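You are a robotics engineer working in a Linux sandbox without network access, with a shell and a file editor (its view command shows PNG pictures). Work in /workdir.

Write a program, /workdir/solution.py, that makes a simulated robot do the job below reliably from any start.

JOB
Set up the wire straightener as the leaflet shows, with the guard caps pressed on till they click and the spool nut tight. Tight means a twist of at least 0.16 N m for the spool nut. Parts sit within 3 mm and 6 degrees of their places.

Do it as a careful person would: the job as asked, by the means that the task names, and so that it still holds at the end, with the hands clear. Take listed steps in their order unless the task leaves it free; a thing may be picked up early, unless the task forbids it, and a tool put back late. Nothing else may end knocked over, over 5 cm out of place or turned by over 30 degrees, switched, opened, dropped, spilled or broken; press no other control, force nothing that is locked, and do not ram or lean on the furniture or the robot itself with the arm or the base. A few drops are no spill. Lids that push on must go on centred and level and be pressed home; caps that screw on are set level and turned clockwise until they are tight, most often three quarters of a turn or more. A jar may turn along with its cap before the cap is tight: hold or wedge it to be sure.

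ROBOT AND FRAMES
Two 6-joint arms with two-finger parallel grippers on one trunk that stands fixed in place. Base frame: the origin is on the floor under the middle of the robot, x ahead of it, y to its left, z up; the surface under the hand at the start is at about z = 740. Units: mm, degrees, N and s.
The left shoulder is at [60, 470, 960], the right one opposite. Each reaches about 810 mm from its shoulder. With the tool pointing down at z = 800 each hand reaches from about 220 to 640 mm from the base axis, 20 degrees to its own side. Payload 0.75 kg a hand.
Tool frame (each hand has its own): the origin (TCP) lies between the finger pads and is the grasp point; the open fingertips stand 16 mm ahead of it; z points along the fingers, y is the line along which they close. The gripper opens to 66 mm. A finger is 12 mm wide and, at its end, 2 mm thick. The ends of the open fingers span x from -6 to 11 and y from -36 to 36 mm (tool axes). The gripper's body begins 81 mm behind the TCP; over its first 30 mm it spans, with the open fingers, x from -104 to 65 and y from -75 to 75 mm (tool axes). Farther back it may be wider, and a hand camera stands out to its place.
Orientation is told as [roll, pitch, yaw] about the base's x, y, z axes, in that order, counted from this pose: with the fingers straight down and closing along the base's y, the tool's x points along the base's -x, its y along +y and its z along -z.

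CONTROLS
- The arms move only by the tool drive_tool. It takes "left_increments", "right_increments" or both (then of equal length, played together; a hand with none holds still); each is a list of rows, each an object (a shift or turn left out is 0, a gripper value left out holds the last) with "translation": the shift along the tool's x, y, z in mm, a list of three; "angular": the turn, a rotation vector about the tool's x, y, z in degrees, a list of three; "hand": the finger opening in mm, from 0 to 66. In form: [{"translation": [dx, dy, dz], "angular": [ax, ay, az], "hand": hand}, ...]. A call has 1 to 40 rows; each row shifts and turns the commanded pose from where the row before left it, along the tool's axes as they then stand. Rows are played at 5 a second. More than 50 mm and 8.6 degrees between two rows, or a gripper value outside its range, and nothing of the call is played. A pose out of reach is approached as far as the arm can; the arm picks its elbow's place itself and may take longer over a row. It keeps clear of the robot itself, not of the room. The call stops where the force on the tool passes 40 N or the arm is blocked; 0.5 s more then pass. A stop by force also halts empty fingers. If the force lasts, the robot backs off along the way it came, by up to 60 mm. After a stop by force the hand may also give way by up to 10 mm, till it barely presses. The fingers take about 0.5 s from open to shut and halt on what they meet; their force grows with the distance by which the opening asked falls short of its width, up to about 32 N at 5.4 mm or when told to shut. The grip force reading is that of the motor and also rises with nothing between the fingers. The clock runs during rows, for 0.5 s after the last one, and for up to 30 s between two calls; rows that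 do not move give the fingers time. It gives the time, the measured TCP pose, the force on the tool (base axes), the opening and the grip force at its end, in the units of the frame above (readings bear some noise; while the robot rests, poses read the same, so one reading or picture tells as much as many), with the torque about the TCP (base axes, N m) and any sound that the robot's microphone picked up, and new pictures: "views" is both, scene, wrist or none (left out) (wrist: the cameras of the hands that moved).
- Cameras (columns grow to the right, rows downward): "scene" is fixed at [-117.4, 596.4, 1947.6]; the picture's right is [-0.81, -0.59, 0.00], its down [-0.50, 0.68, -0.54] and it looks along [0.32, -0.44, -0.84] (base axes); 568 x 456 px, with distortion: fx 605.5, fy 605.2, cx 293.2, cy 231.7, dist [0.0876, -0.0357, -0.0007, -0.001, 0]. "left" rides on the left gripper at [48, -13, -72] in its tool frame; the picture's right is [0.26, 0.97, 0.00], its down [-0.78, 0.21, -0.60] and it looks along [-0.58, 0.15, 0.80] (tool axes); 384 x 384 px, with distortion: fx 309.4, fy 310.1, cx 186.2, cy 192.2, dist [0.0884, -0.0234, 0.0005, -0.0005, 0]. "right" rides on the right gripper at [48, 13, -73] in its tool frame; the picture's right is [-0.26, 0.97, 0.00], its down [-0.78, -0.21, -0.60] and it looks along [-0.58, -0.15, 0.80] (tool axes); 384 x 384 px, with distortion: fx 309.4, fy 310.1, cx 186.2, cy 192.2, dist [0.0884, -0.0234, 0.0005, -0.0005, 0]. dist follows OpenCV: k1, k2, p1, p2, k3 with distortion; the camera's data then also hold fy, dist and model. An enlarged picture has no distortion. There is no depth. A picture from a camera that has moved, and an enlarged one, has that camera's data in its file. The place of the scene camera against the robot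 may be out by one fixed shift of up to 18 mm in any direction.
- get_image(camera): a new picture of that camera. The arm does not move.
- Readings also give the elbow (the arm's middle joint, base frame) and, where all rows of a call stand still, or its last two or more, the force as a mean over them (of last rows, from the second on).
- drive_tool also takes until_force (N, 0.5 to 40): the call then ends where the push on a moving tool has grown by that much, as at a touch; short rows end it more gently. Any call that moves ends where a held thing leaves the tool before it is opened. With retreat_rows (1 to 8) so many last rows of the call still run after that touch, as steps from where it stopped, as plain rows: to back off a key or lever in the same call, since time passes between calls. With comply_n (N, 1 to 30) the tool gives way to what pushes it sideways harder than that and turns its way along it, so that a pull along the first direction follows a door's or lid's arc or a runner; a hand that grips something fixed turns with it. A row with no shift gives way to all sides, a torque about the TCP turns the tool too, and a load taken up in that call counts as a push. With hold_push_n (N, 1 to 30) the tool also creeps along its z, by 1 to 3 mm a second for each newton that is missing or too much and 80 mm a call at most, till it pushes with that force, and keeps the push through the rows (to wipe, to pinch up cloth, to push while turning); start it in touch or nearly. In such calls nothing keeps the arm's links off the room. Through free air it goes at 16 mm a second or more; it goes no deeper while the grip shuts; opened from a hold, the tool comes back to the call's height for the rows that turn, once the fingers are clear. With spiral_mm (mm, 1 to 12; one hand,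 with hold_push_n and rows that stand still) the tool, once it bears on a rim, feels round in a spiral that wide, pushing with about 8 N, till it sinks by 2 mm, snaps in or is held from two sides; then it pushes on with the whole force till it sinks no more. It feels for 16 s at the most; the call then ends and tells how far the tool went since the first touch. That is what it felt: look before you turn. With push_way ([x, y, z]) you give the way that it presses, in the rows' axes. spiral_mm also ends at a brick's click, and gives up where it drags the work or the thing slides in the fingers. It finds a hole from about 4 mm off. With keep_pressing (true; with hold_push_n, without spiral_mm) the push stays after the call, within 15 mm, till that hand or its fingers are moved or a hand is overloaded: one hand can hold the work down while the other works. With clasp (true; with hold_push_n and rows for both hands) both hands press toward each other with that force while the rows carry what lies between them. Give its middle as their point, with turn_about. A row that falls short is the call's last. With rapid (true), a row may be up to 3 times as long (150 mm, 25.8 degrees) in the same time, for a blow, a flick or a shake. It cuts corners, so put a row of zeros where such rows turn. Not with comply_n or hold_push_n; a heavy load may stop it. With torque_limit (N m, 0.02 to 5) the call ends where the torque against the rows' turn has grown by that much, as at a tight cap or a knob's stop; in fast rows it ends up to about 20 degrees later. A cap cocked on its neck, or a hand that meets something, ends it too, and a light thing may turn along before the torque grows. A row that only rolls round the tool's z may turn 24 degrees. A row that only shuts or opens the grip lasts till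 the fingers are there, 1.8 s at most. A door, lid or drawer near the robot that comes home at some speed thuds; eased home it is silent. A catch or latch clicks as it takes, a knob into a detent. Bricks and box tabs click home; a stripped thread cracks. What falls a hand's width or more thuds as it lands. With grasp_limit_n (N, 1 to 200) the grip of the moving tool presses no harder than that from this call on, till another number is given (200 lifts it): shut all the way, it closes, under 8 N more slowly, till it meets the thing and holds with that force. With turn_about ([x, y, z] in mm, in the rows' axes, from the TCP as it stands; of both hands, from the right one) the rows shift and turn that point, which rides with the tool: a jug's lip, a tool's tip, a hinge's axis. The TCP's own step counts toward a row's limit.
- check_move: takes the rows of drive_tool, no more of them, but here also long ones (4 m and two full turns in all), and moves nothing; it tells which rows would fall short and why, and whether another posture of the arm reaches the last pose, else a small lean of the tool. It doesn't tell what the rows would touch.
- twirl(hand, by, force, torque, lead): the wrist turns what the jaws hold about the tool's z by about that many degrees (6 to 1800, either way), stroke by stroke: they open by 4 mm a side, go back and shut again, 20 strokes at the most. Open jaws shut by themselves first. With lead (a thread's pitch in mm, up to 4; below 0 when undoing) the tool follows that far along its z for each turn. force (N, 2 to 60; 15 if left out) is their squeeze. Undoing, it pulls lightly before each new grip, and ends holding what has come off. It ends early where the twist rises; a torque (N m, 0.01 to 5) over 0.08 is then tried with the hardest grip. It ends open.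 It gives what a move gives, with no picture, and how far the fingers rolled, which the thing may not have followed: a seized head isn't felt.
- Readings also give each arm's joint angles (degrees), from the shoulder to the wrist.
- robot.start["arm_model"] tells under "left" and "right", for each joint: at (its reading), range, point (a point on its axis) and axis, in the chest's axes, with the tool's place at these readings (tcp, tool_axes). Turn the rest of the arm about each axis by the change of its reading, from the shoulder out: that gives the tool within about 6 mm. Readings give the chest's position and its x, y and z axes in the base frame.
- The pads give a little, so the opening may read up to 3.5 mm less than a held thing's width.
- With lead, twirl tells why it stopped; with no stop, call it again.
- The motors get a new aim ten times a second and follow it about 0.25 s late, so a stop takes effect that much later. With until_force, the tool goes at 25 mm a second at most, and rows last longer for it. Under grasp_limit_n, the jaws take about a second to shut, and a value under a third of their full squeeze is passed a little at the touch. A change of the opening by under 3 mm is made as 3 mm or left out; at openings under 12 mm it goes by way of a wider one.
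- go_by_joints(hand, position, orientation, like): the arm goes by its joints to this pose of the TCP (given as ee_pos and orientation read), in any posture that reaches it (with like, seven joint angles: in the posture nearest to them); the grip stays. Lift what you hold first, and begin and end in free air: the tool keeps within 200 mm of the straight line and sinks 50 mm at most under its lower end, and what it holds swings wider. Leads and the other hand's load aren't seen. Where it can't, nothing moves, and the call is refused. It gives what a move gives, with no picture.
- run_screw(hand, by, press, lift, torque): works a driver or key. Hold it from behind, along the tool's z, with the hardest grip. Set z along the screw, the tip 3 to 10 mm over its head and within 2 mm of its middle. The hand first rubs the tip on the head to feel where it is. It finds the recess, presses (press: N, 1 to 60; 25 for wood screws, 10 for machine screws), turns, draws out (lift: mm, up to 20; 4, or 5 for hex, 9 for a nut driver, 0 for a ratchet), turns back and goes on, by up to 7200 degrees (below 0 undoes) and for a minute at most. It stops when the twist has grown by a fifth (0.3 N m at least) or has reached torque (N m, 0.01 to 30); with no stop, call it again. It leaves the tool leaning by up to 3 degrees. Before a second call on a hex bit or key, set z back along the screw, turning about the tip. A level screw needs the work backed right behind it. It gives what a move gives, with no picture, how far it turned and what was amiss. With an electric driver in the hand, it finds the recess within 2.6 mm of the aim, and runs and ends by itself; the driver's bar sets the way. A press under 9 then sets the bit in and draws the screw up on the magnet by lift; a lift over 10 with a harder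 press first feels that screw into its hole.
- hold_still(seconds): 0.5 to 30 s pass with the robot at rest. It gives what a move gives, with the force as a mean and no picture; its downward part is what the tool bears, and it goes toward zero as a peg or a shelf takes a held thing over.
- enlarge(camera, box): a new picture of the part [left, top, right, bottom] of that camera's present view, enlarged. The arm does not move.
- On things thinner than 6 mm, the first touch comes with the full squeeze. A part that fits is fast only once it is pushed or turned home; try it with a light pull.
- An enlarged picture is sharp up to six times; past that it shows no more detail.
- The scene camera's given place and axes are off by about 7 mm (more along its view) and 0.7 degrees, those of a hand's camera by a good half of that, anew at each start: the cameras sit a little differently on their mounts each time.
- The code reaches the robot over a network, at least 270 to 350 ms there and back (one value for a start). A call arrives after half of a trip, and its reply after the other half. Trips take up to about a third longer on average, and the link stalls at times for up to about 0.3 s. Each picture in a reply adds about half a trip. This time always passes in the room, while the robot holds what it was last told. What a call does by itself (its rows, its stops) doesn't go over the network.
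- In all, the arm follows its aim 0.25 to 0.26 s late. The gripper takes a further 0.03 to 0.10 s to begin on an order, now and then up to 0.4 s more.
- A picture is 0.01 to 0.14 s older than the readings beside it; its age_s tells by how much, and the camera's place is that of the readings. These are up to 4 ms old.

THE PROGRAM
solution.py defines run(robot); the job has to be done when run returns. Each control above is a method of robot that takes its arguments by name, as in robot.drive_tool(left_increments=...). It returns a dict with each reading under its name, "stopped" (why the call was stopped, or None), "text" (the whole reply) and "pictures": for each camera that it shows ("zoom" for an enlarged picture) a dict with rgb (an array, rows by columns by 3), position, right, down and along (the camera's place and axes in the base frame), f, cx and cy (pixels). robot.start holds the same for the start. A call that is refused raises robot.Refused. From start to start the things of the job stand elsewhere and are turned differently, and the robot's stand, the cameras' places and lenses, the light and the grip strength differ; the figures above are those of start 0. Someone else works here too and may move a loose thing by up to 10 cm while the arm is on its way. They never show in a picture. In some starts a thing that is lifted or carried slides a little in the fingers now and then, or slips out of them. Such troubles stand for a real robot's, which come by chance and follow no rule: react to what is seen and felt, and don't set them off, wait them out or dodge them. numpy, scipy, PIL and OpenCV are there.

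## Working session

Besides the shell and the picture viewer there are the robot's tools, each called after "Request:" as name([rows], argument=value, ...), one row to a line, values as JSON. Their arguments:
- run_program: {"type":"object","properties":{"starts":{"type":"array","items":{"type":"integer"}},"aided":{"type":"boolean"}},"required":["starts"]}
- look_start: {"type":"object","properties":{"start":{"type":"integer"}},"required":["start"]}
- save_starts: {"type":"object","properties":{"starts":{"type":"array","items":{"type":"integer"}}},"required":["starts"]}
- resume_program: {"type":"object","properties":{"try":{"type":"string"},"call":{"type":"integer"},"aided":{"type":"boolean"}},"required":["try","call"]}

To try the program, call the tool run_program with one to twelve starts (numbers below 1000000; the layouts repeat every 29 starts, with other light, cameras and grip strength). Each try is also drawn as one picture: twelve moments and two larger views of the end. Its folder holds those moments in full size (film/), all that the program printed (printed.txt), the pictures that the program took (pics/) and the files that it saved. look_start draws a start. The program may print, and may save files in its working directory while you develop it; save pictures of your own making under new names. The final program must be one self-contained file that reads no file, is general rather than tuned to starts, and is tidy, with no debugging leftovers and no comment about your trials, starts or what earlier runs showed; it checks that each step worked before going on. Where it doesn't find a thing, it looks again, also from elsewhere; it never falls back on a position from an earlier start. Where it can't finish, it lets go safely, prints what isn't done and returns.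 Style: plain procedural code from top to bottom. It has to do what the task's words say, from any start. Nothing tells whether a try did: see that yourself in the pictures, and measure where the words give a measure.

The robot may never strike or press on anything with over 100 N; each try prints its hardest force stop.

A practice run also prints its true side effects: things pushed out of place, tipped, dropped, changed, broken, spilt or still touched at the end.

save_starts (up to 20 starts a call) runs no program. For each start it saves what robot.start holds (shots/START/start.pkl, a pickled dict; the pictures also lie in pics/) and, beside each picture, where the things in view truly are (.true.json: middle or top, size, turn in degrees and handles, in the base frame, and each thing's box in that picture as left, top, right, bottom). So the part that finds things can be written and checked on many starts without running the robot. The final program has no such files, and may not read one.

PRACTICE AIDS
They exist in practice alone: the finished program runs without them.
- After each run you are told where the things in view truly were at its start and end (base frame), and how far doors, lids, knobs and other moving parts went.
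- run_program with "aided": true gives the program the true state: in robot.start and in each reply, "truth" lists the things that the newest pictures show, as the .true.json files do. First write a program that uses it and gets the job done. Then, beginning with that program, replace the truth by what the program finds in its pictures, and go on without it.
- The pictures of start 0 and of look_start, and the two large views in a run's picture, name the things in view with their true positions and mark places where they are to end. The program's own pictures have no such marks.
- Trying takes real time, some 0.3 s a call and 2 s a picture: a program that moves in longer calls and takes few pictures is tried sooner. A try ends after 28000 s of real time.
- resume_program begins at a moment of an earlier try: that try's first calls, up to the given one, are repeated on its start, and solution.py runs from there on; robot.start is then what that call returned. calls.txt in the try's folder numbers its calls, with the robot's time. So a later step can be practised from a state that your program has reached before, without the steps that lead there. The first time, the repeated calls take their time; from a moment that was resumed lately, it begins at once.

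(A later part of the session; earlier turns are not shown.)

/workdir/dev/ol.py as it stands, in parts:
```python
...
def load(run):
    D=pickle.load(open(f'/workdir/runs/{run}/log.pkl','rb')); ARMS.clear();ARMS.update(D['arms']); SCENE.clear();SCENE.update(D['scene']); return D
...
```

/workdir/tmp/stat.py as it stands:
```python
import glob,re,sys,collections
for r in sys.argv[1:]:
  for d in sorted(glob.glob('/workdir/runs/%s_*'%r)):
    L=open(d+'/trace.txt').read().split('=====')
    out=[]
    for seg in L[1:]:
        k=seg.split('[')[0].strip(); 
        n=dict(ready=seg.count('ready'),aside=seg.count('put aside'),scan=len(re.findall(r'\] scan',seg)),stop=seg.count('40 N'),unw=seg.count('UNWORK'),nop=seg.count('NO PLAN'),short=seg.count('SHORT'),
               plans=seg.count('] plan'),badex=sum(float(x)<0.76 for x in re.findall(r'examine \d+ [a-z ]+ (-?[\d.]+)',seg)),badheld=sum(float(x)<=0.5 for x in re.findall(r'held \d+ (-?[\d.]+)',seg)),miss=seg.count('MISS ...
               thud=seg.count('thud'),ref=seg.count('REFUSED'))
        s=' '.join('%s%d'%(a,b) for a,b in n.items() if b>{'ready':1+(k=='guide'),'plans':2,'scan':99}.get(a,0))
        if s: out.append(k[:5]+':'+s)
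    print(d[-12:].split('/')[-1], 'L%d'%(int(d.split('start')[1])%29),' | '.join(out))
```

Request:
run_program(starts=[208,206,229,228,210,220,227,211,214,225,221,207])

```text
start 208: the program ran to its end; ended at 1237 s after 648 calls; force stops 0; side effects: none; picture: runs/029_start208/film.png
truly, at the start (base frame, mm): straightener base middle [490.0, -28.0, 779.0], turned 148.0 degrees; brake ring middle [587.0, 375.0, 753.0], turned -125.0 degrees; wire spool middle [447.0, 326.0, 766.0], turned 113.0 degrees; brass roller middle [497.0, -184.0, 749.0], turned 178.0 degrees; nylon roller middle [477.0, -421.0, 758.0], turned -50.0 degrees; brass roller middle [452.0, -187.0, 753.0], turned 107.0 degrees; nylon roller middle [510.0, -225.0, 758.0], turned 108.0 degrees; brass roller middle [382.0, -187.0, 749.0], turned -131.0 degrees; roller guard middle [575.0, -320.0, 764.0], turned -90.0 degrees; wire guide middle [384.0, 284.0, 773.0], turned -93.0 degrees; wire guide middle [380.0, 219.0, 773.0], turned -93.0 degrees; spool nut middle [381.0, 344.0, 757.0], turned -85.0 degrees; guard cap middle [531.0, 196.0, 757.0], turned -26.0 degrees; guard cap middle [425.0, 255.0, 757.0], turned -57.0 degrees; spool board middle [460.0, 301.0, 751.0], turned -93.0 degrees; roller board middle [495.0, -320.0, 750.0], turned -90.0 degrees
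truly, at the end (base frame, mm): straightener base middle [471.0, -53.0, 779.0], turned 136.0 degrees; wire spool middle [561.0, -140.0, 786.0], turned 83.0 degrees; roller guard middle [448.0, -31.0, 794.0], turned 136.0 degrees; wire guide middle [522.0, -103.0, 769.0], turned -44.0 degrees; wire guide middle [368.0, 46.0, 769.0], turned -45.0 degrees; spool nut middle [560.0, -140.0, 812.0], turned -161.0 degrees; guard cap middle [409.0, 32.0, 806.0], turned -59.0 degrees; guard cap middle [487.0, -94.0, 806.0], turned -114.0 degrees; spool board middle [458.0, 301.0, 751.0], turned -93.0 degrees; roller board middle [495.0, -320.0, 750.0], turned -90.0 degrees
The wire straightener is set up.

start 206: the program ran to its end; ended at 1164 s after 561 calls; force stops 0; side effects: none; picture: runs/029_start206/film.png
truly, at the start (base frame, mm): straightener base middle [575.0, 15.0, 779.0], turned -44.0 degrees; brake ring middle [460.0, 416.0, 750.0], turned -162.0 degrees; wire spool middle [731.0, 408.0, 763.0], turned 14.0 degrees; brass roller middle [568.0, -234.0, 758.0], turned -42.0 degrees; nylon roller middle [490.0, -249.0, 758.0], turned -102.0 degrees; brass roller middle [546.0, -278.0, 758.0], turned -125.0 degrees; brass roller middle [605.0, -385.0, 758.0], turned 43.0 degrees; roller guard middle [670.0, -358.0, 764.0], turned -98.0 degrees; wire guide middle [520.0, 290.0, 773.0], turned -90.0 degrees; wire guide middle [520.0, 225.0, 773.0], turned -90.0 degrees; spool nut middle [463.0, 263.0, 749.0], turned -1.0 degrees; guard cap middle [562.0, 259.0, 757.0], turned 19.0 degrees; guard cap middle [646.0, 357.0, 757.0], turned 80.0 degrees; spool board middle [595.0, 310.0, 751.0], turned -90.0 degrees
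truly, at the end (base frame, mm): straightener base middle [516.0, -30.0, 779.0], turned -72.0 degrees; brake ring middle [477.0, 88.0, 764.0], turned -88.0 degrees; wire spool middle [477.0, 88.0, 786.0], turned -106.0 degrees; roller guard middle [526.0, -61.0, 794.0], turned -72.0 degrees; wire guide middle [560.0, -166.0, 769.0], turned -72.0 degrees; wire guide middle [493.0, 38.0, 769.0], turned -72.0 degrees; spool nut middle [477.0, 88.0, 812.0], turned -69.0 degrees; guard cap middle [531.0, -135.0, 806.0], turned -15.0 degrees; guard cap middle [520.0, 13.0, 806.0], turned 46.0 degrees; spool board middle [594.0, 310.0, 751.0], turned -90.0 degrees; roller board middle [591.0, -347.0, 750.0], turned -98.0 degrees
The wire straightener is set up.

start 229: the program ran to its end; ended at 1059 s after 480 calls; force stops 0; side effects: none; picture: runs/029_start229/film.png
truly, at the start (base frame, mm): straightener base middle [364.0, -7.0, 779.0], turned 94.0 degrees; brake ring middle [513.0, 444.0, 750.0], turned -78.0 degrees; wire spool middle [439.0, 354.0, 766.0], turned 33.0 degrees; brass roller middle [385.0, -180.0, 750.0], turned 6.0 degrees; nylon roller middle [303.0, -386.0, 750.0], turned -97.0 degrees; brass roller middle [454.0, -237.0, 758.0], turned 162.0 degrees; brass roller middle [383.0, -438.0, 758.0], turned -46.0 degrees; roller guard middle [525.0, -320.0, 764.0], turned -90.0 degrees; wire guide middle [370.0, 290.0, 773.0], turned -90.0 degrees; wire guide middle [370.0, 225.0, 773.0], turned -90.0 degrees; spool nut middle [542.0, 240.0, 757.0], turned 169.0 degrees; guard cap middle [403.0, 234.0, 757.0], turned -111.0 degrees; guard cap middle [315.0, 251.0, 748.0], turned -122.0 degrees; spool board middle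 [445.0, 310.0, 751.0], turned -90.0 degrees; straightener leaflet middle [744.0, 37.0, 873.0], turned -107.0 degrees; roller board middle [445.0, -320.0, 750.0], turned -90.0 degrees
truly, at the end (base frame, mm): straightener base middle [364.0, -7.0, 779.0], turned 94.0 degrees; wire spool middle [371.0, -132.0, 786.0], turned 150.0 degrees; brass roller middle [354.0, -19.0, 781.0], turned -108.0 degrees; brass roller middle [349.0, 68.0, 781.0], turned 172.0 degrees; brass roller middle [351.0, 24.0, 781.0], turned 25.0 degrees; roller guard middle [362.0, 25.0, 794.0], turned -87.0 degrees; wire guide middle [355.0, 135.0, 769.0], turned -86.0 degrees; wire guide middle [368.0, -79.0, 769.0], turned -86.0 degrees; spool nut middle [371.0, -132.0, 812.0], turned 141.0 degrees; guard cap middle [375.0, 98.0, 806.0], turned -162.0 degrees; guard cap middle [348.0, -48.0, 806.0], turned 34.0 degrees; spool board middle [444.0, 310.0, 751.0], turned -90.0 degrees; roller board middle [445.0, -320.0, 750.0], turned -90.0 degrees
The wire straightener is set up.

start 228: the program ran to its end; ended at 1099 s after 571 calls; force stops 0; side effects: none; picture: runs/029_start228/film.png
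truly, at the start (base frame, mm): straightener base middle [477.0, 35.0, 779.0], turned -169.0 degrees; brake ring middle [444.0, 442.0, 751.0], turned 91.0 degrees; wire spool middle [599.0, 365.0, 766.0], turned 150.0 degrees; brass roller middle [459.0, -292.0, 758.0], turned -19.0 degrees; nylon roller middle [485.0, -394.0, 758.0], turned 84.0 degrees; brass roller middle [468.0, -191.0, 749.0], turned 59.0 degrees; nylon roller middle [349.0, -352.0, 750.0], turned 82.0 degrees; brass roller middle [570.0, -220.0, 758.0], turned -176.0 degrees; roller guard middle [568.0, -331.0, 764.0], turned -89.0 degrees; wire guide middle [420.0, 290.0, 773.0], turned -90.0 degrees; wire guide middle [420.0, 225.0, 773.0], turned -90.0 degrees; spool nut middle [493.0, 294.0, 757.0], turned 30.0 degrees; guard cap middle [403.0, 181.0, 749.0], turned 2.0 degrees; guard cap middle [580.0, 177.0, 748.0], turned -44.0 degrees; roller board middle [488.0, -332.0, 750.0], turned -89.0 degrees
truly, at the end (base frame, mm): straightener base middle [462.0, 66.0, 779.0], turned -155.0 degrees; wire spool middle [575.0, 119.0, 786.0], turned 140.0 degrees; roller guard middle [432.0, 53.0, 794.0], turned 25.0 degrees; wire guide middle [527.0, 97.0, 769.0], turned -155.0 degrees; wire guide middle [332.0, 6.0, 769.0], turned -155.0 degrees; spool nut middle [575.0, 119.0, 812.0], turned 19.0 degrees; guard cap middle [360.0, 38.0, 806.0], turned -26.0 degrees; guard cap middle [505.0, 67.0, 806.0], turned -9.0 degrees; roller board middle [488.0, -332.0, 750.0], turned -89.0 degrees; spool board middle [495.0, 310.0, 751.0], turned -90.0 degrees
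The wire straightener is set up.

start 210: the program ran to its end; ended at 1244 s after 617 calls; force stops 0; side effects: none; picture: runs/029_start210/film.png
truly, at the start (base frame, mm): straightener base middle [501.0, 3.0, 779.0], turned -85.0 degrees; brake ring middle [612.0, 206.0, 752.0], turned -134.0 degrees; wire spool middle [552.0, 334.0, 766.0], turned 161.0 degrees; brass roller middle [500.0, -219.0, 758.0], turned 74.0 degrees; nylon roller middle [456.0, -359.0, 758.0], turned 4.0 degrees; brass roller middle [493.0, -282.0, 758.0], turned -153.0 degrees; nylon roller middle [459.0, -417.0, 758.0], turned 105.0 degrees; brass roller middle [510.0, -454.0, 749.0], turned 140.0 degrees; roller guard middle [575.0, -320.0, 764.0], turned -90.0 degrees; wire guide middle [419.0, 303.0, 773.0], turned -94.0 degrees; wire guide middle [414.0, 238.0, 773.0], turned -94.0 degrees; spool nut middle [390.0, 444.0, 757.0], turned 81.0 degrees; guard cap middle [448.0, 218.0, 757.0], turned -21.0 degrees; guard cap middle [530.0, 279.0, 757.0], turned -173.0 degrees; roller board middle [495.0, -320.0, 750.0], turned -90.0 degrees; spool board middle [495.0, 318.0, 751.0], turned -94.0 degrees
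truly, at the end (base frame, mm): straightener base middle [500.0, 3.0, 779.0], turned -84.0 degrees; brake ring middle [488.0, 127.0, 764.0], turned -169.0 degrees; wire spool middle [488.0, 127.0, 786.0], turned 149.0 degrees; roller guard middle [503.0, -29.0, 794.0], turned -84.0 degrees; wire guide middle [493.0, 74.0, 769.0], turned 96.0 degrees; wire guide middle [513.0, -139.0, 769.0], turned 96.0 degrees; spool nut middle [488.0, 127.0, 812.0], turned 63.0 degrees; guard cap middle [514.0, 45.0, 806.0], turned -46.0 degrees; guard cap middle [492.0, -102.0, 806.0], turned -148.0 degrees; spool board middle [495.0, 318.0, 751.0], turned -94.0 degrees; roller board middle [495.0, -320.0, 750.0], turned -90.0 degrees
The wire straightener is set up.

start 220: the program ran to its end; ended at 1495 s after 696 calls; force stops 0; side effects: none; picture: runs/029_start220/film.png
truly, at the start (base frame, mm): straightener base middle [550.0, -26.0, 779.0], turned 11.0 degrees; brake ring middle [708.0, 429.0, 752.0], turned 123.0 degrees; wire spool middle [580.0, 259.0, 766.0], turned 20.0 degrees; brass roller middle [534.0, -213.0, 758.0], turned -59.0 degrees; nylon roller middle [674.0, -201.0, 758.0], turned -2.0 degrees; brass roller middle [597.0, -176.0, 750.0], turned 9.0 degrees; nylon roller middle [460.0, -439.0, 749.0], turned -158.0 degrees; brass roller middle [503.0, -402.0, 758.0], turned 89.0 degrees; roller guard middle [675.0, -320.0, 764.0], turned -90.0 degrees; wire guide middle [515.0, 290.0, 773.0], turned -87.0 degrees; wire guide middle [519.0, 225.0, 773.0], turned -87.0 degrees; spool nut middle [492.0, 178.0, 751.0], turned 168.0 degrees; guard cap middle [477.0, 459.0, 748.0], turned -153.0 degrees; guard cap middle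 [601.0, 464.0, 748.0], turned 15.0 degrees; spool board middle [589.0, 314.0, 751.0], turned -87.0 degrees
truly, at the end (base frame, mm): straightener base middle [485.0, 1.0, 779.0], turned 52.0 degrees; brake ring middle [408.0, -98.0, 764.0], turned 93.0 degrees; wire spool middle [408.0, -97.0, 786.0], turned -10.0 degrees; brass roller middle [497.0, 32.0, 781.0], turned -30.0 degrees; brass roller middle [523.0, 67.0, 781.0], turned 48.0 degrees; brass roller middle [469.0, -2.0, 781.0], turned 106.0 degrees; roller guard middle [505.0, 25.0, 794.0], turned -128.0 degrees; wire guide middle [441.0, -56.0, 769.0], turned -128.0 degrees; wire guide middle [573.0, 113.0, 769.0], turned -128.0 degrees; spool nut middle [408.0, -98.0, 812.0], turned -178.0 degrees; guard cap middle [446.0, -20.0, 806.0], turned -27.0 degrees; guard cap middle [563.0, 72.0, 806.0], turned -157.0 degrees; spool board middle [588.0, 314.0, 751.0], turned -87.0 degrees; roller board middle [595.0, -320.0, 750.0], turned -90.0 degrees
The wire straightener is set up.

start 227: the program ran to its end; ended at 1085 s after 540 calls; force stops 0; side effects: none; picture: runs/029_start227/film.png
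truly, at the start (base frame, mm): straightener base middle [388.0, 11.0, 779.0], turned -73.0 degrees; brake ring middle [518.0, 255.0, 754.0], turned 83.0 degrees; wire spool middle [444.0, 439.0, 766.0], turned 97.0 degrees; brass roller middle [335.0, -286.0, 758.0], turned 8.0 degrees; nylon roller middle [373.0, -454.0, 758.0], turned -168.0 degrees; brass roller middle [382.0, -182.0, 749.0], turned -116.0 degrees; nylon roller middle [328.0, -191.0, 750.0], turned -23.0 degrees; brass roller middle [521.0, -236.0, 750.0], turned -17.0 degrees; roller guard middle [459.0, -364.0, 764.0], turned -103.0 degrees; wire guide middle [327.0, 299.0, 773.0], turned -87.0 degrees; wire guide middle [330.0, 234.0, 773.0], turned -87.0 degrees; spool nut middle [307.0, 418.0, 757.0], turned -161.0 degrees; guard cap middle [451.0, 313.0, 757.0], turned 69.0 degrees; guard cap middle [406.0, 315.0, 757.0], turned 152.0 degrees; roller board middle [381.0, -346.0, 750.0], turned -103.0 degrees; straightener leaflet middle [719.0, 24.0, 873.0], turned -75.0 degrees
truly, at the end (base frame, mm): straightener base middle [386.0, 12.0, 779.0], turned -72.0 degrees; brake ring middle [349.0, 131.0, 764.0], turned -74.0 degrees; wire spool middle [349.0, 131.0, 786.0], turned 35.0 degrees; roller guard middle [396.0, -18.0, 794.0], turned -73.0 degrees; wire guide middle [430.0, -124.0, 769.0], turned -72.0 degrees; wire guide middle [365.0, 80.0, 769.0], turned -72.0 degrees; spool nut middle [348.0, 131.0, 812.0], turned 165.0 degrees; guard cap middle [391.0, 55.0, 806.0], turned 45.0 degrees; guard cap middle [401.0, -93.0, 806.0], turned -126.0 degrees; roller board middle [381.0, -346.0, 750.0], turned -103.0 degrees; spool board middle [400.0, 323.0, 751.0], turned -87.0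 degrees
The wire straightener is set up.

start 211: the program ran to its end; ended at 1182 s after 576 calls; force stops 0; side effects: none; picture: runs/029_start211/film.png
truly, at the start (base frame, mm): straightener base middle [398.0, -4.0, 779.0], turned -73.0 degrees; brake ring middle [520.0, 271.0, 752.0], turned -21.0 degrees; wire spool middle [307.0, 428.0, 766.0], turned 117.0 degrees; brass roller middle [333.0, -182.0, 750.0], turned -180.0 degrees; nylon roller middle [375.0, -399.0, 758.0], turned -45.0 degrees; brass roller middle [379.0, -255.0, 758.0], turned 113.0 degrees; nylon roller middle [322.0, -452.0, 753.0], turned -147.0 degrees; brass roller middle [349.0, -354.0, 758.0], turned 111.0 degrees; roller guard middle [475.0, -320.0, 764.0], turned -90.0 degrees; wire guide middle [320.0, 290.0, 773.0], turned -90.0 degrees; wire guide middle [320.0, 225.0, 773.0], turned -90.0 degrees; spool nut middle [428.0, 320.0, 757.0], turned -74.0 degrees; guard cap middle [424.0, 162.0, 748.0], turned 114.0 degrees; spool board middle [395.0, 310.0, 751.0], turned -90.0 degrees; roller board middle [395.0, -320.0, 750.0], turned -90.0 degrees; straightener leaflet middle [701.0, -85.0, 873.0], turned -74.0 degrees
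truly, at the end (base frame, mm): straightener base middle [397.0, -4.0, 779.0], turned -72.0 degrees; brake ring middle [358.0, 115.0, 764.0], turned -42.0 degrees; wire spool middle [358.0, 115.0, 786.0], turned 94.0 degrees; roller guard middle [407.0, -35.0, 794.0], turned -73.0 degrees; wire guide middle [440.0, -140.0, 769.0], turned -72.0 degrees; wire guide middle [375.0, 65.0, 769.0], turned -72.0 degrees; spool nut middle [359.0, 115.0, 812.0], turned -86.0 degrees; guard cap middle [402.0, 40.0, 806.0], turned 98.0 degrees; guard cap middle [412.0, -108.0, 806.0], turned -159.0 degrees; spool board middle [394.0, 311.0, 751.0], turned -90.0 degrees; roller board middle [395.0, -320.0, 750.0], turned -90.0 degrees
The wire straightener is set up.

start 214: the program ran to its end; ended at 1031 s after 520 calls; force stops 0; side effects: none; picture: runs/029_start214/film.png
truly, at the start (base frame, mm): straightener base middle [402.0, -59.0, 779.0], turned -102.0 degrees; brake ring middle [528.0, 135.0, 752.0], turned 133.0 degrees; wire spool middle [524.0, 274.0, 766.0], turned 82.0 degrees; brass roller middle [378.0, -328.0, 758.0], turned 44.0 degrees; nylon roller middle [314.0, -461.0, 758.0], turned -154.0 degrees; brass roller middle [420.0, -286.0, 758.0], turned 63.0 degrees; nylon roller middle [337.0, -382.0, 758.0], turned -167.0 degrees; brass roller middle [381.0, -468.0, 758.0], turned -13.0 degrees; roller guard middle [504.0, -372.0, 764.0], turned -87.0 degrees; wire guide middle [370.0, 240.0, 773.0], turned -90.0 degrees; wire guide middle [370.0, 175.0, 773.0], turned -90.0 degrees; spool nut middle [451.0, 306.0, 757.0], turned -15.0 degrees; guard cap middle [400.0, 394.0, 748.0], turned -167.0 degrees; guard cap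 middle [293.0, 205.0, 748.0], turned -117.0 degrees; spool board middle [445.0, 260.0, 751.0], turned -90.0 degrees; roller board middle [424.0, -376.0, 750.0], turned -87.0 degrees
truly, at the end (base frame, mm): straightener base middle [401.0, -59.0, 779.0], turned -102.0 degrees; brake ring middle [427.0, 64.0, 764.0], turned 154.0 degrees; wire spool middle [428.0, 63.0, 786.0], turned 51.0 degrees; nylon roller middle [389.0, -66.0, 781.0], turned -78.0 degrees; nylon roller middle [379.0, -109.0, 781.0], turned -103.0 degrees; roller guard middle [394.0, -90.0, 794.0], turned -102.0 degrees; wire guide middle [417.0, 12.0, 769.0], turned -102.0 degrees; wire guide middle [371.0, -198.0, 769.0], turned -102.0 degrees; spool nut middle [427.0, 64.0, 812.0], turned -41.0 degrees; guard cap middle [427.0, -23.0, 806.0], turned -124.0 degrees; guard cap middle [362.0, -156.0, 806.0], turned 139.0 degrees; roller board middle [424.0, -376.0, 750.0], turned -87.0 degrees; spool board middle [445.0, 260.0, 751.0], turned -90.0 degrees
The wire straightener is set up.

start 225: the program ran to its end; ended at 1059 s after 515 calls; force stops 0; side effects: none; picture: runs/029_start225/film.png
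truly, at the start (base frame, mm): straightener base middle [365.0, 1.0, 779.0], turned -82.0 degrees; brake ring middle [366.0, 405.0, 754.0], turned 40.0 degrees; wire spool middle [457.0, 429.0, 766.0], turned 32.0 degrees; brass roller middle [397.0, -273.0, 758.0], turned 2.0 degrees; nylon roller middle [306.0, -323.0, 758.0], turned 170.0 degrees; brass roller middle [400.0, -346.0, 758.0], turned 77.0 degrees; nylon roller middle [314.0, -431.0, 758.0], turned 86.0 degrees; brass roller middle [280.0, -389.0, 758.0], turned 99.0 degrees; roller guard middle [475.0, -320.0, 764.0], turned -90.0 degrees; wire guide middle [323.0, 285.0, 773.0], turned -84.0 degrees; wire guide middle [330.0, 221.0, 773.0], turned -84.0 degrees; spool nut middle [293.0, 339.0, 757.0], turned -118.0 degrees; guard cap middle [303.0, 454.0, 748.0], turned -16.0 degrees; guard cap middle [290.0, 384.0, 757.0], turned -87.0 degrees; spool board middle [395.0, 313.0, 751.0], turned -84.0 degrees; straightener leaflet middle [694.0, 10.0, 873.0], turned -87.0 degrees
truly, at the end (base frame, mm): straightener base middle [364.0, 1.0, 779.0], turned -82.0 degrees; brake ring middle [347.0, 125.0, 764.0], turned 6.0 degrees; wire spool middle [347.0, 124.0, 786.0], turned -14.0 degrees; roller guard middle [368.0, -31.0, 794.0], turned -82.0 degrees; wire guide middle [385.0, -140.0, 769.0], turned 98.0 degrees; wire guide middle [354.0, 73.0, 769.0], turned -82.0 degrees; spool nut middle [347.0, 125.0, 812.0], turned -139.0 degrees; guard cap middle [361.0, -104.0, 806.0], turned -174.0 degrees; guard cap middle [376.0, 43.0, 806.0], turned -85.0 degrees; spool board middle [395.0, 314.0, 751.0], turned -84.0 degrees; roller board middle [395.0, -320.0, 750.0], turned -90.0 degrees
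The wire straightener is set up.

start 221: the program ran to its end; ended at 1099 s after 601 calls; force stops 0; side effects: none; picture: runs/029_start221/film.png
truly, at the start (base frame, mm): straightener base middle [411.0, -105.0, 779.0], turned -150.0 degrees; brake ring middle [434.0, 353.0, 754.0], turned -78.0 degrees; wire spool middle [518.0, 328.0, 766.0], turned -115.0 degrees; brass roller middle [420.0, -309.0, 758.0], turned -12.0 degrees; nylon roller middle [409.0, -408.0, 758.0], turned -35.0 degrees; brass roller middle [448.0, -355.0, 758.0], turned 163.0 degrees; nylon roller middle [460.0, -447.0, 758.0], turned -156.0 degrees; brass roller middle [366.0, -381.0, 758.0], turned -170.0 degrees; roller guard middle [527.0, -373.0, 764.0], turned -90.0 degrees; wire guide middle [377.0, 265.0, 773.0], turned -105.0 degrees; wire guide middle [360.0, 203.0, 773.0], turned -105.0 degrees; spool nut middle [480.0, 123.0, 751.0], turned 150.0 degrees; guard cap middle [324.0, 229.0, 757.0], turned 138.0 degrees; guard cap middle [410.0, 229.0, 757.0], turned -99.0 degrees; spool board middle [455.0, 265.0, 751.0], turned -105.0 degrees; roller board middle [447.0, -373.0, 750.0], turned -90.0 degrees
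truly, at the end (base frame, mm): straightener base middle [411.0, -105.0, 779.0], turned -150.0 degrees; brake ring middle [519.0, -42.0, 764.0], turned -11.0 degrees; wire spool middle [519.0, -41.0, 786.0], turned -37.0 degrees; roller guard middle [384.0, -121.0, 794.0], turned -150.0 degrees; wire guide middle [473.0, -69.0, 769.0], turned 30.0 degrees; wire guide middle [288.0, -177.0, 769.0], turned 30.0 degrees; spool nut middle [519.0, -42.0, 812.0], turned -155.0 degrees; guard cap middle [455.0, -101.0, 806.0], turned 62.0 degrees; guard cap middle [312.0, -142.0, 806.0], turned 38.0 degrees; roller board middle [447.0, -373.0, 750.0], turned -90.0 degrees; spool board middle [455.0, 265.0, 751.0], turned -105.0 degrees
The wire straightener is set up.

start 207: the program ran to its end; ended at 1212 s after 624 calls; force stops 0; side effects: none; picture: runs/029_start207/film.png
truly, at the start (base frame, mm): straightener base middle [562.0, -16.0, 779.0], turned -53.0 degrees; brake ring middle [592.0, 224.0, 754.0], turned 4.0 degrees; wire spool middle [649.0, 368.0, 766.0], turned -84.0 degrees; brass roller middle [569.0, -201.0, 758.0], turned -85.0 degrees; nylon roller middle [546.0, -407.0, 758.0], turned 115.0 degrees; brass roller middle [550.0, -334.0, 758.0], turned 142.0 degrees; nylon roller middle [526.0, -451.0, 749.0], turned 122.0 degrees; brass roller middle [654.0, -434.0, 758.0], turned 28.0 degrees; roller guard middle [656.0, -315.0, 764.0], turned -91.0 degrees; wire guide middle [506.0, 288.0, 773.0], turned -79.0 degrees; wire guide middle [518.0, 224.0, 773.0], turned -79.0 degrees; spool nut middle [690.0, 442.0, 751.0], turned 35.0 degrees; guard cap middle [688.0, 313.0, 757.0], turned -177.0 degrees; guard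 cap middle [476.0, 419.0, 757.0], turned -173.0 degrees; roller board middle [576.0, -313.0, 750.0], turned -91.0 degrees
truly, at the end (base frame, mm): straightener base middle [507.0, -50.0, 779.0], turned -31.0 degrees; brake ring middle [400.0, 14.0, 764.0], turned -15.0 degrees; wire spool middle [400.0, 14.0, 786.0], turned -117.0 degrees; brass roller middle [578.0, -80.0, 781.0], turned -81.0 degrees; brass roller middle [540.0, -58.0, 781.0], turned 147.0 degrees; brass roller middle [503.0, -35.0, 781.0], turned 100.0 degrees; roller guard middle [535.0, -66.0, 794.0], turned -31.0 degrees; wire guide middle [630.0, -124.0, 769.0], turned -31.0 degrees; wire guide middle [446.0, -13.0, 769.0], turned -31.0 degrees; spool nut middle [400.0, 14.0, 812.0], turned -50.0 degrees; guard cap middle [482.0, -14.0, 806.0], turned 163.0 degrees; guard cap middle [587.0, -119.0, 806.0], turned 22.0 degrees; spool board middle [575.0, 323.0, 751.0], turned -79.0 degrees; roller board middle [576.0, -313.0, 750.0], turned -91.0 degrees
The wire straightener is set up.
```

```bash
cd /workdir; python tmp/stat.py 029
```

```text
029_start206 L3 
029_start207 L4 guide:ready4
029_start208 L5 guard:ready5 | nut:ready2
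029_start210 L7 guide:plans3 badex1 | guide:ready13
029_start211 L8 cap:short2 plans3 | cap:badex1
029_start214 L11 
029_start220 L17 guide:ready3 | cap:badex1 | cap:ready2
029_start221 L18 nylon:badex1
029_start225 L22 
029_start227 L24 guide:badex1
029_start228 L25 
029_start229 L26 
```

View /workdir/runs/029_start220/film.png

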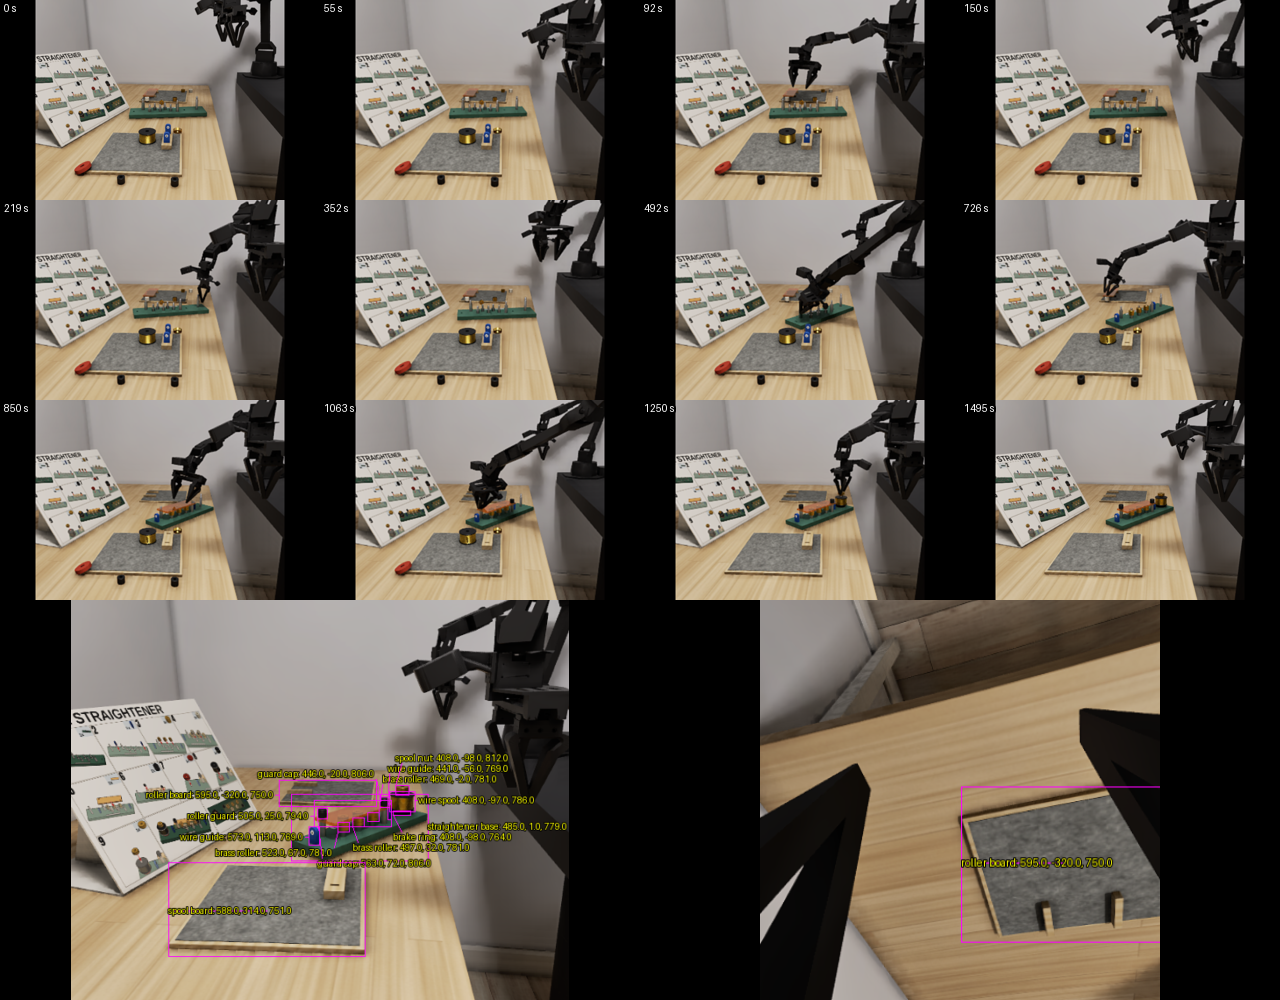

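```bash
cd /workdir; for d in runs/029_*; do echo $d; grep -c "HEARD" $d/trace.txt; grep -o "HEARD.*" $d/trace.txt | sort | uniq -c | tr '\n' ';'; echo; done; sed -n '/strokes/,$p' runs/029_start208/trace.txt | tail -22; cat > tmp/t50.py <<'EOF'
import pickle,glob,numpy as np
for d in sorted(glob.glob('/workdir/runs/029_*')):
    L=pickle.load(open(d+'/log.pkl','rb'))['log']
    out=[]
    for i,(c,o,r,a) in enumerate(L):
        if 'torque_limit' in o:
            h='left' if 'left_increments' in o else 'right'
            out.append('%s%.2f'%('*' if r['stopped'] else '',r[h+'_ft_torque'][2]))
    print(d[-3:],' '.join(out[-8:]))
for i,(c,o,r,a) in enumerate(L):
    if 'torque_limit' in o and r['stopped']: print(r['text'][:700])
EOF
./py tmp/t50.py
```

```text
runs/029_start206
2
      2 HEARD snap;
runs/029_start207
2
      2 HEARD snap;
runs/029_start208
2
      2 HEARD snap;
runs/029_start210
2
      2 HEARD snap;
runs/029_start211
2
      2 HEARD snap;
runs/029_start214
2
      2 HEARD snap;
runs/029_start220
2
      2 HEARD snap;
runs/029_start221
2
      2 HEARD snap;
runs/029_start225
2
      2 HEARD snap;
runs/029_start227
2
      2 HEARD snap;
runs/029_start228
2
      2 HEARD snap;
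runs/029_start229
2
      2 HEARD snap;
[577 1078] stroke 27.8 [ 1.4 -0.5 -1.1] None
[581 1091] stroke 25.8 [ 1.9 -1.  -1.1] None
[585 1098] base 128 0.96 28 [ 0.1  0.5  0.2 -0.   0.  -0.2]
[587 1099] placed 129 0.70 [ 0.2  0.4  4.6 -1.8 -0.3 -0. ]
[591 1111] stroke 26.1 [-1.5  1.2 -3. ] None
[596 1126] stroke 27.8 [ 0.5 -0.  -0.6] None
[602 1142] stroke 26.1 [-0.3  0.2 -1.5] None
[606 1155] stroke 27.3 [ 1.8 -1.  -0.5] None
[610 1169] stroke 27.8 [ 2.4 -1.5 -0.4] None
[616 1184] stroke 25.8 [ 2.8 -1.3  2.2] None
[620 1191] base 130 0.96 25 [-0.2  0.1 -0.2  0.1 -0.  -0.2]
[622 1192] placed 131 0.71 [ 0.2  0.5  2.  -2.  -0.5  0. ]
[626 1204] STOPPED drive_tool stopped in row 12 (right hand): the torque grew by the amount asked; the commanded pose is
[626 1204] stroke 26.1 [-1.5 -2.2  0.1] None
[632 1211] base 132 0.96 28 [-0.3 -0.1 -0.1 -0.  -0.   0. ]
[634 1213] placed 133 0.70 [ 0.1  0.3  1.4 -1.  -0.6  0. ]
[638 1221] STOPPED drive_tool stopped in row 4 (right hand): the torque grew by the amount asked; the commanded pose is 
[638 1221] stroke 26.1 [ 0.3 -0.4 -0.5] None
[644 1230] base 134 0.97 22 [-0.6 -1.6  0.8 -0.   0.1  0. ]
[646 1232] placed 135 0.68 [ 0.7  1.7  0.1 -1.5 -0.7  0. ]
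[648 1237] END []
[648 1237] real 2169
206 0.05 0.08 0.02 0.09 0.04 0.06 *-0.24 *-0.31
207 0.02 0.08 0.04 0.06 0.08 0.03 *-0.20 *-0.14
208 0.07 0.07 0.09 0.09 0.10 0.17 *-0.07 *-0.16
210 0.06 0.10 0.04 0.04 -0.02 0.07 *-0.25 *0.05
211 0.06 -0.01 -0.03 0.01 0.08 0.37 *-0.12 *0.01
214 0.03 0.04 0.10 0.00 0.05 0.06 *-0.19 *0.06
220 0.09 0.10 0.06 0.13 0.05 0.05 *-0.18 *-0.31
221 0.14 0.18 0.05 0.08 0.08 0.15 *-0.39 *0.10
225 0.06 0.09 0.01 0.01 0.03 -0.01 *-0.16 *-0.29
227 -0.03 -0.01 -0.01 -0.02 0.00 0.00 *-0.14 *-0.21
228 0.08 0.13 0.21 0.15 *-0.14 0.04 *-0.21 *-0.02
229 0.14 0.01 0.02 0.04 -0.04 0.14 *0.02 *0.03
clock: 1019.9
left_ee_pos: [296.5, 400.2, 953.6]
left_orientation: [0.1, -0.6, 2.8]
left_wrist_force: [-0.2, 0.9, -0.7]
left_ft_torque: [0.0, 0.0, 0.0]
left_gripper_width: 65.9
left_finger_force: 0.0
left_joint angles: [16.7, -17.6, 0.0, 129.2, -0.3, 67.9, 19.6]
left_elbow: [28.1, 479.9, 1263.8]
right_ee_pos: [373.6, -134.3, 827.1]
right_orientation: [1.2, -1.4, -71.0]
right_wrist_force: [-0.7, -0.1, -1.4]
right_ft_torque: [-0.29, -0.01, 0.02]
right_gripper_width: 27.9
right_finger_force: 32.9
right_joint angles: [47.7, 30.8, 0.0, 91.6, -2.1, 57.3, 119.7]
right_elbow: [198.0, -319.0, 1186.8]
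right joints allow a turn about the tool's z of: [50.0, -290.0]
chest position: [0.1, -0.0, 960.0]
ch
clock: 1042.6
left_ee_pos: [296.5, 400.2, 953.6]
left_orientation: [0.1, -0.6, 2.8]
left_wrist_force: [-0.3, -0.4, 0.7]
left_ft_torque: [0.0, 0.0, 0.03]
left_gripper_width: 65.9
left_finger_force: 0.1
left_joint angles: [16.7, -17.6, 0.0, 129.2, -0.3, 67.9, 19.6]
left_elbow: [28.1, 479.9, 1263.8]
right_ee_pos: [369.1, -128.5, 827.9]
right_orientation: [0.5, 2.6, 158.0]
right_wrist_force: [-1.0, -0.9, -0.3]
right_ft_torque: [0.2, -0.25, 0.03]
right_gripper_width: 26.7
right_finger_force: 32.8
right_joint angles: [49.0, 30.9, 0.0, 91.3, -3.1, 57.5, -107.4]
right_elbow: [194.8, -314.9, 1186.9]
right joints allow a turn about the tool's z of: [280.0, -60.0]
chest position: [0.0, -0.0, 960.0]
che
```

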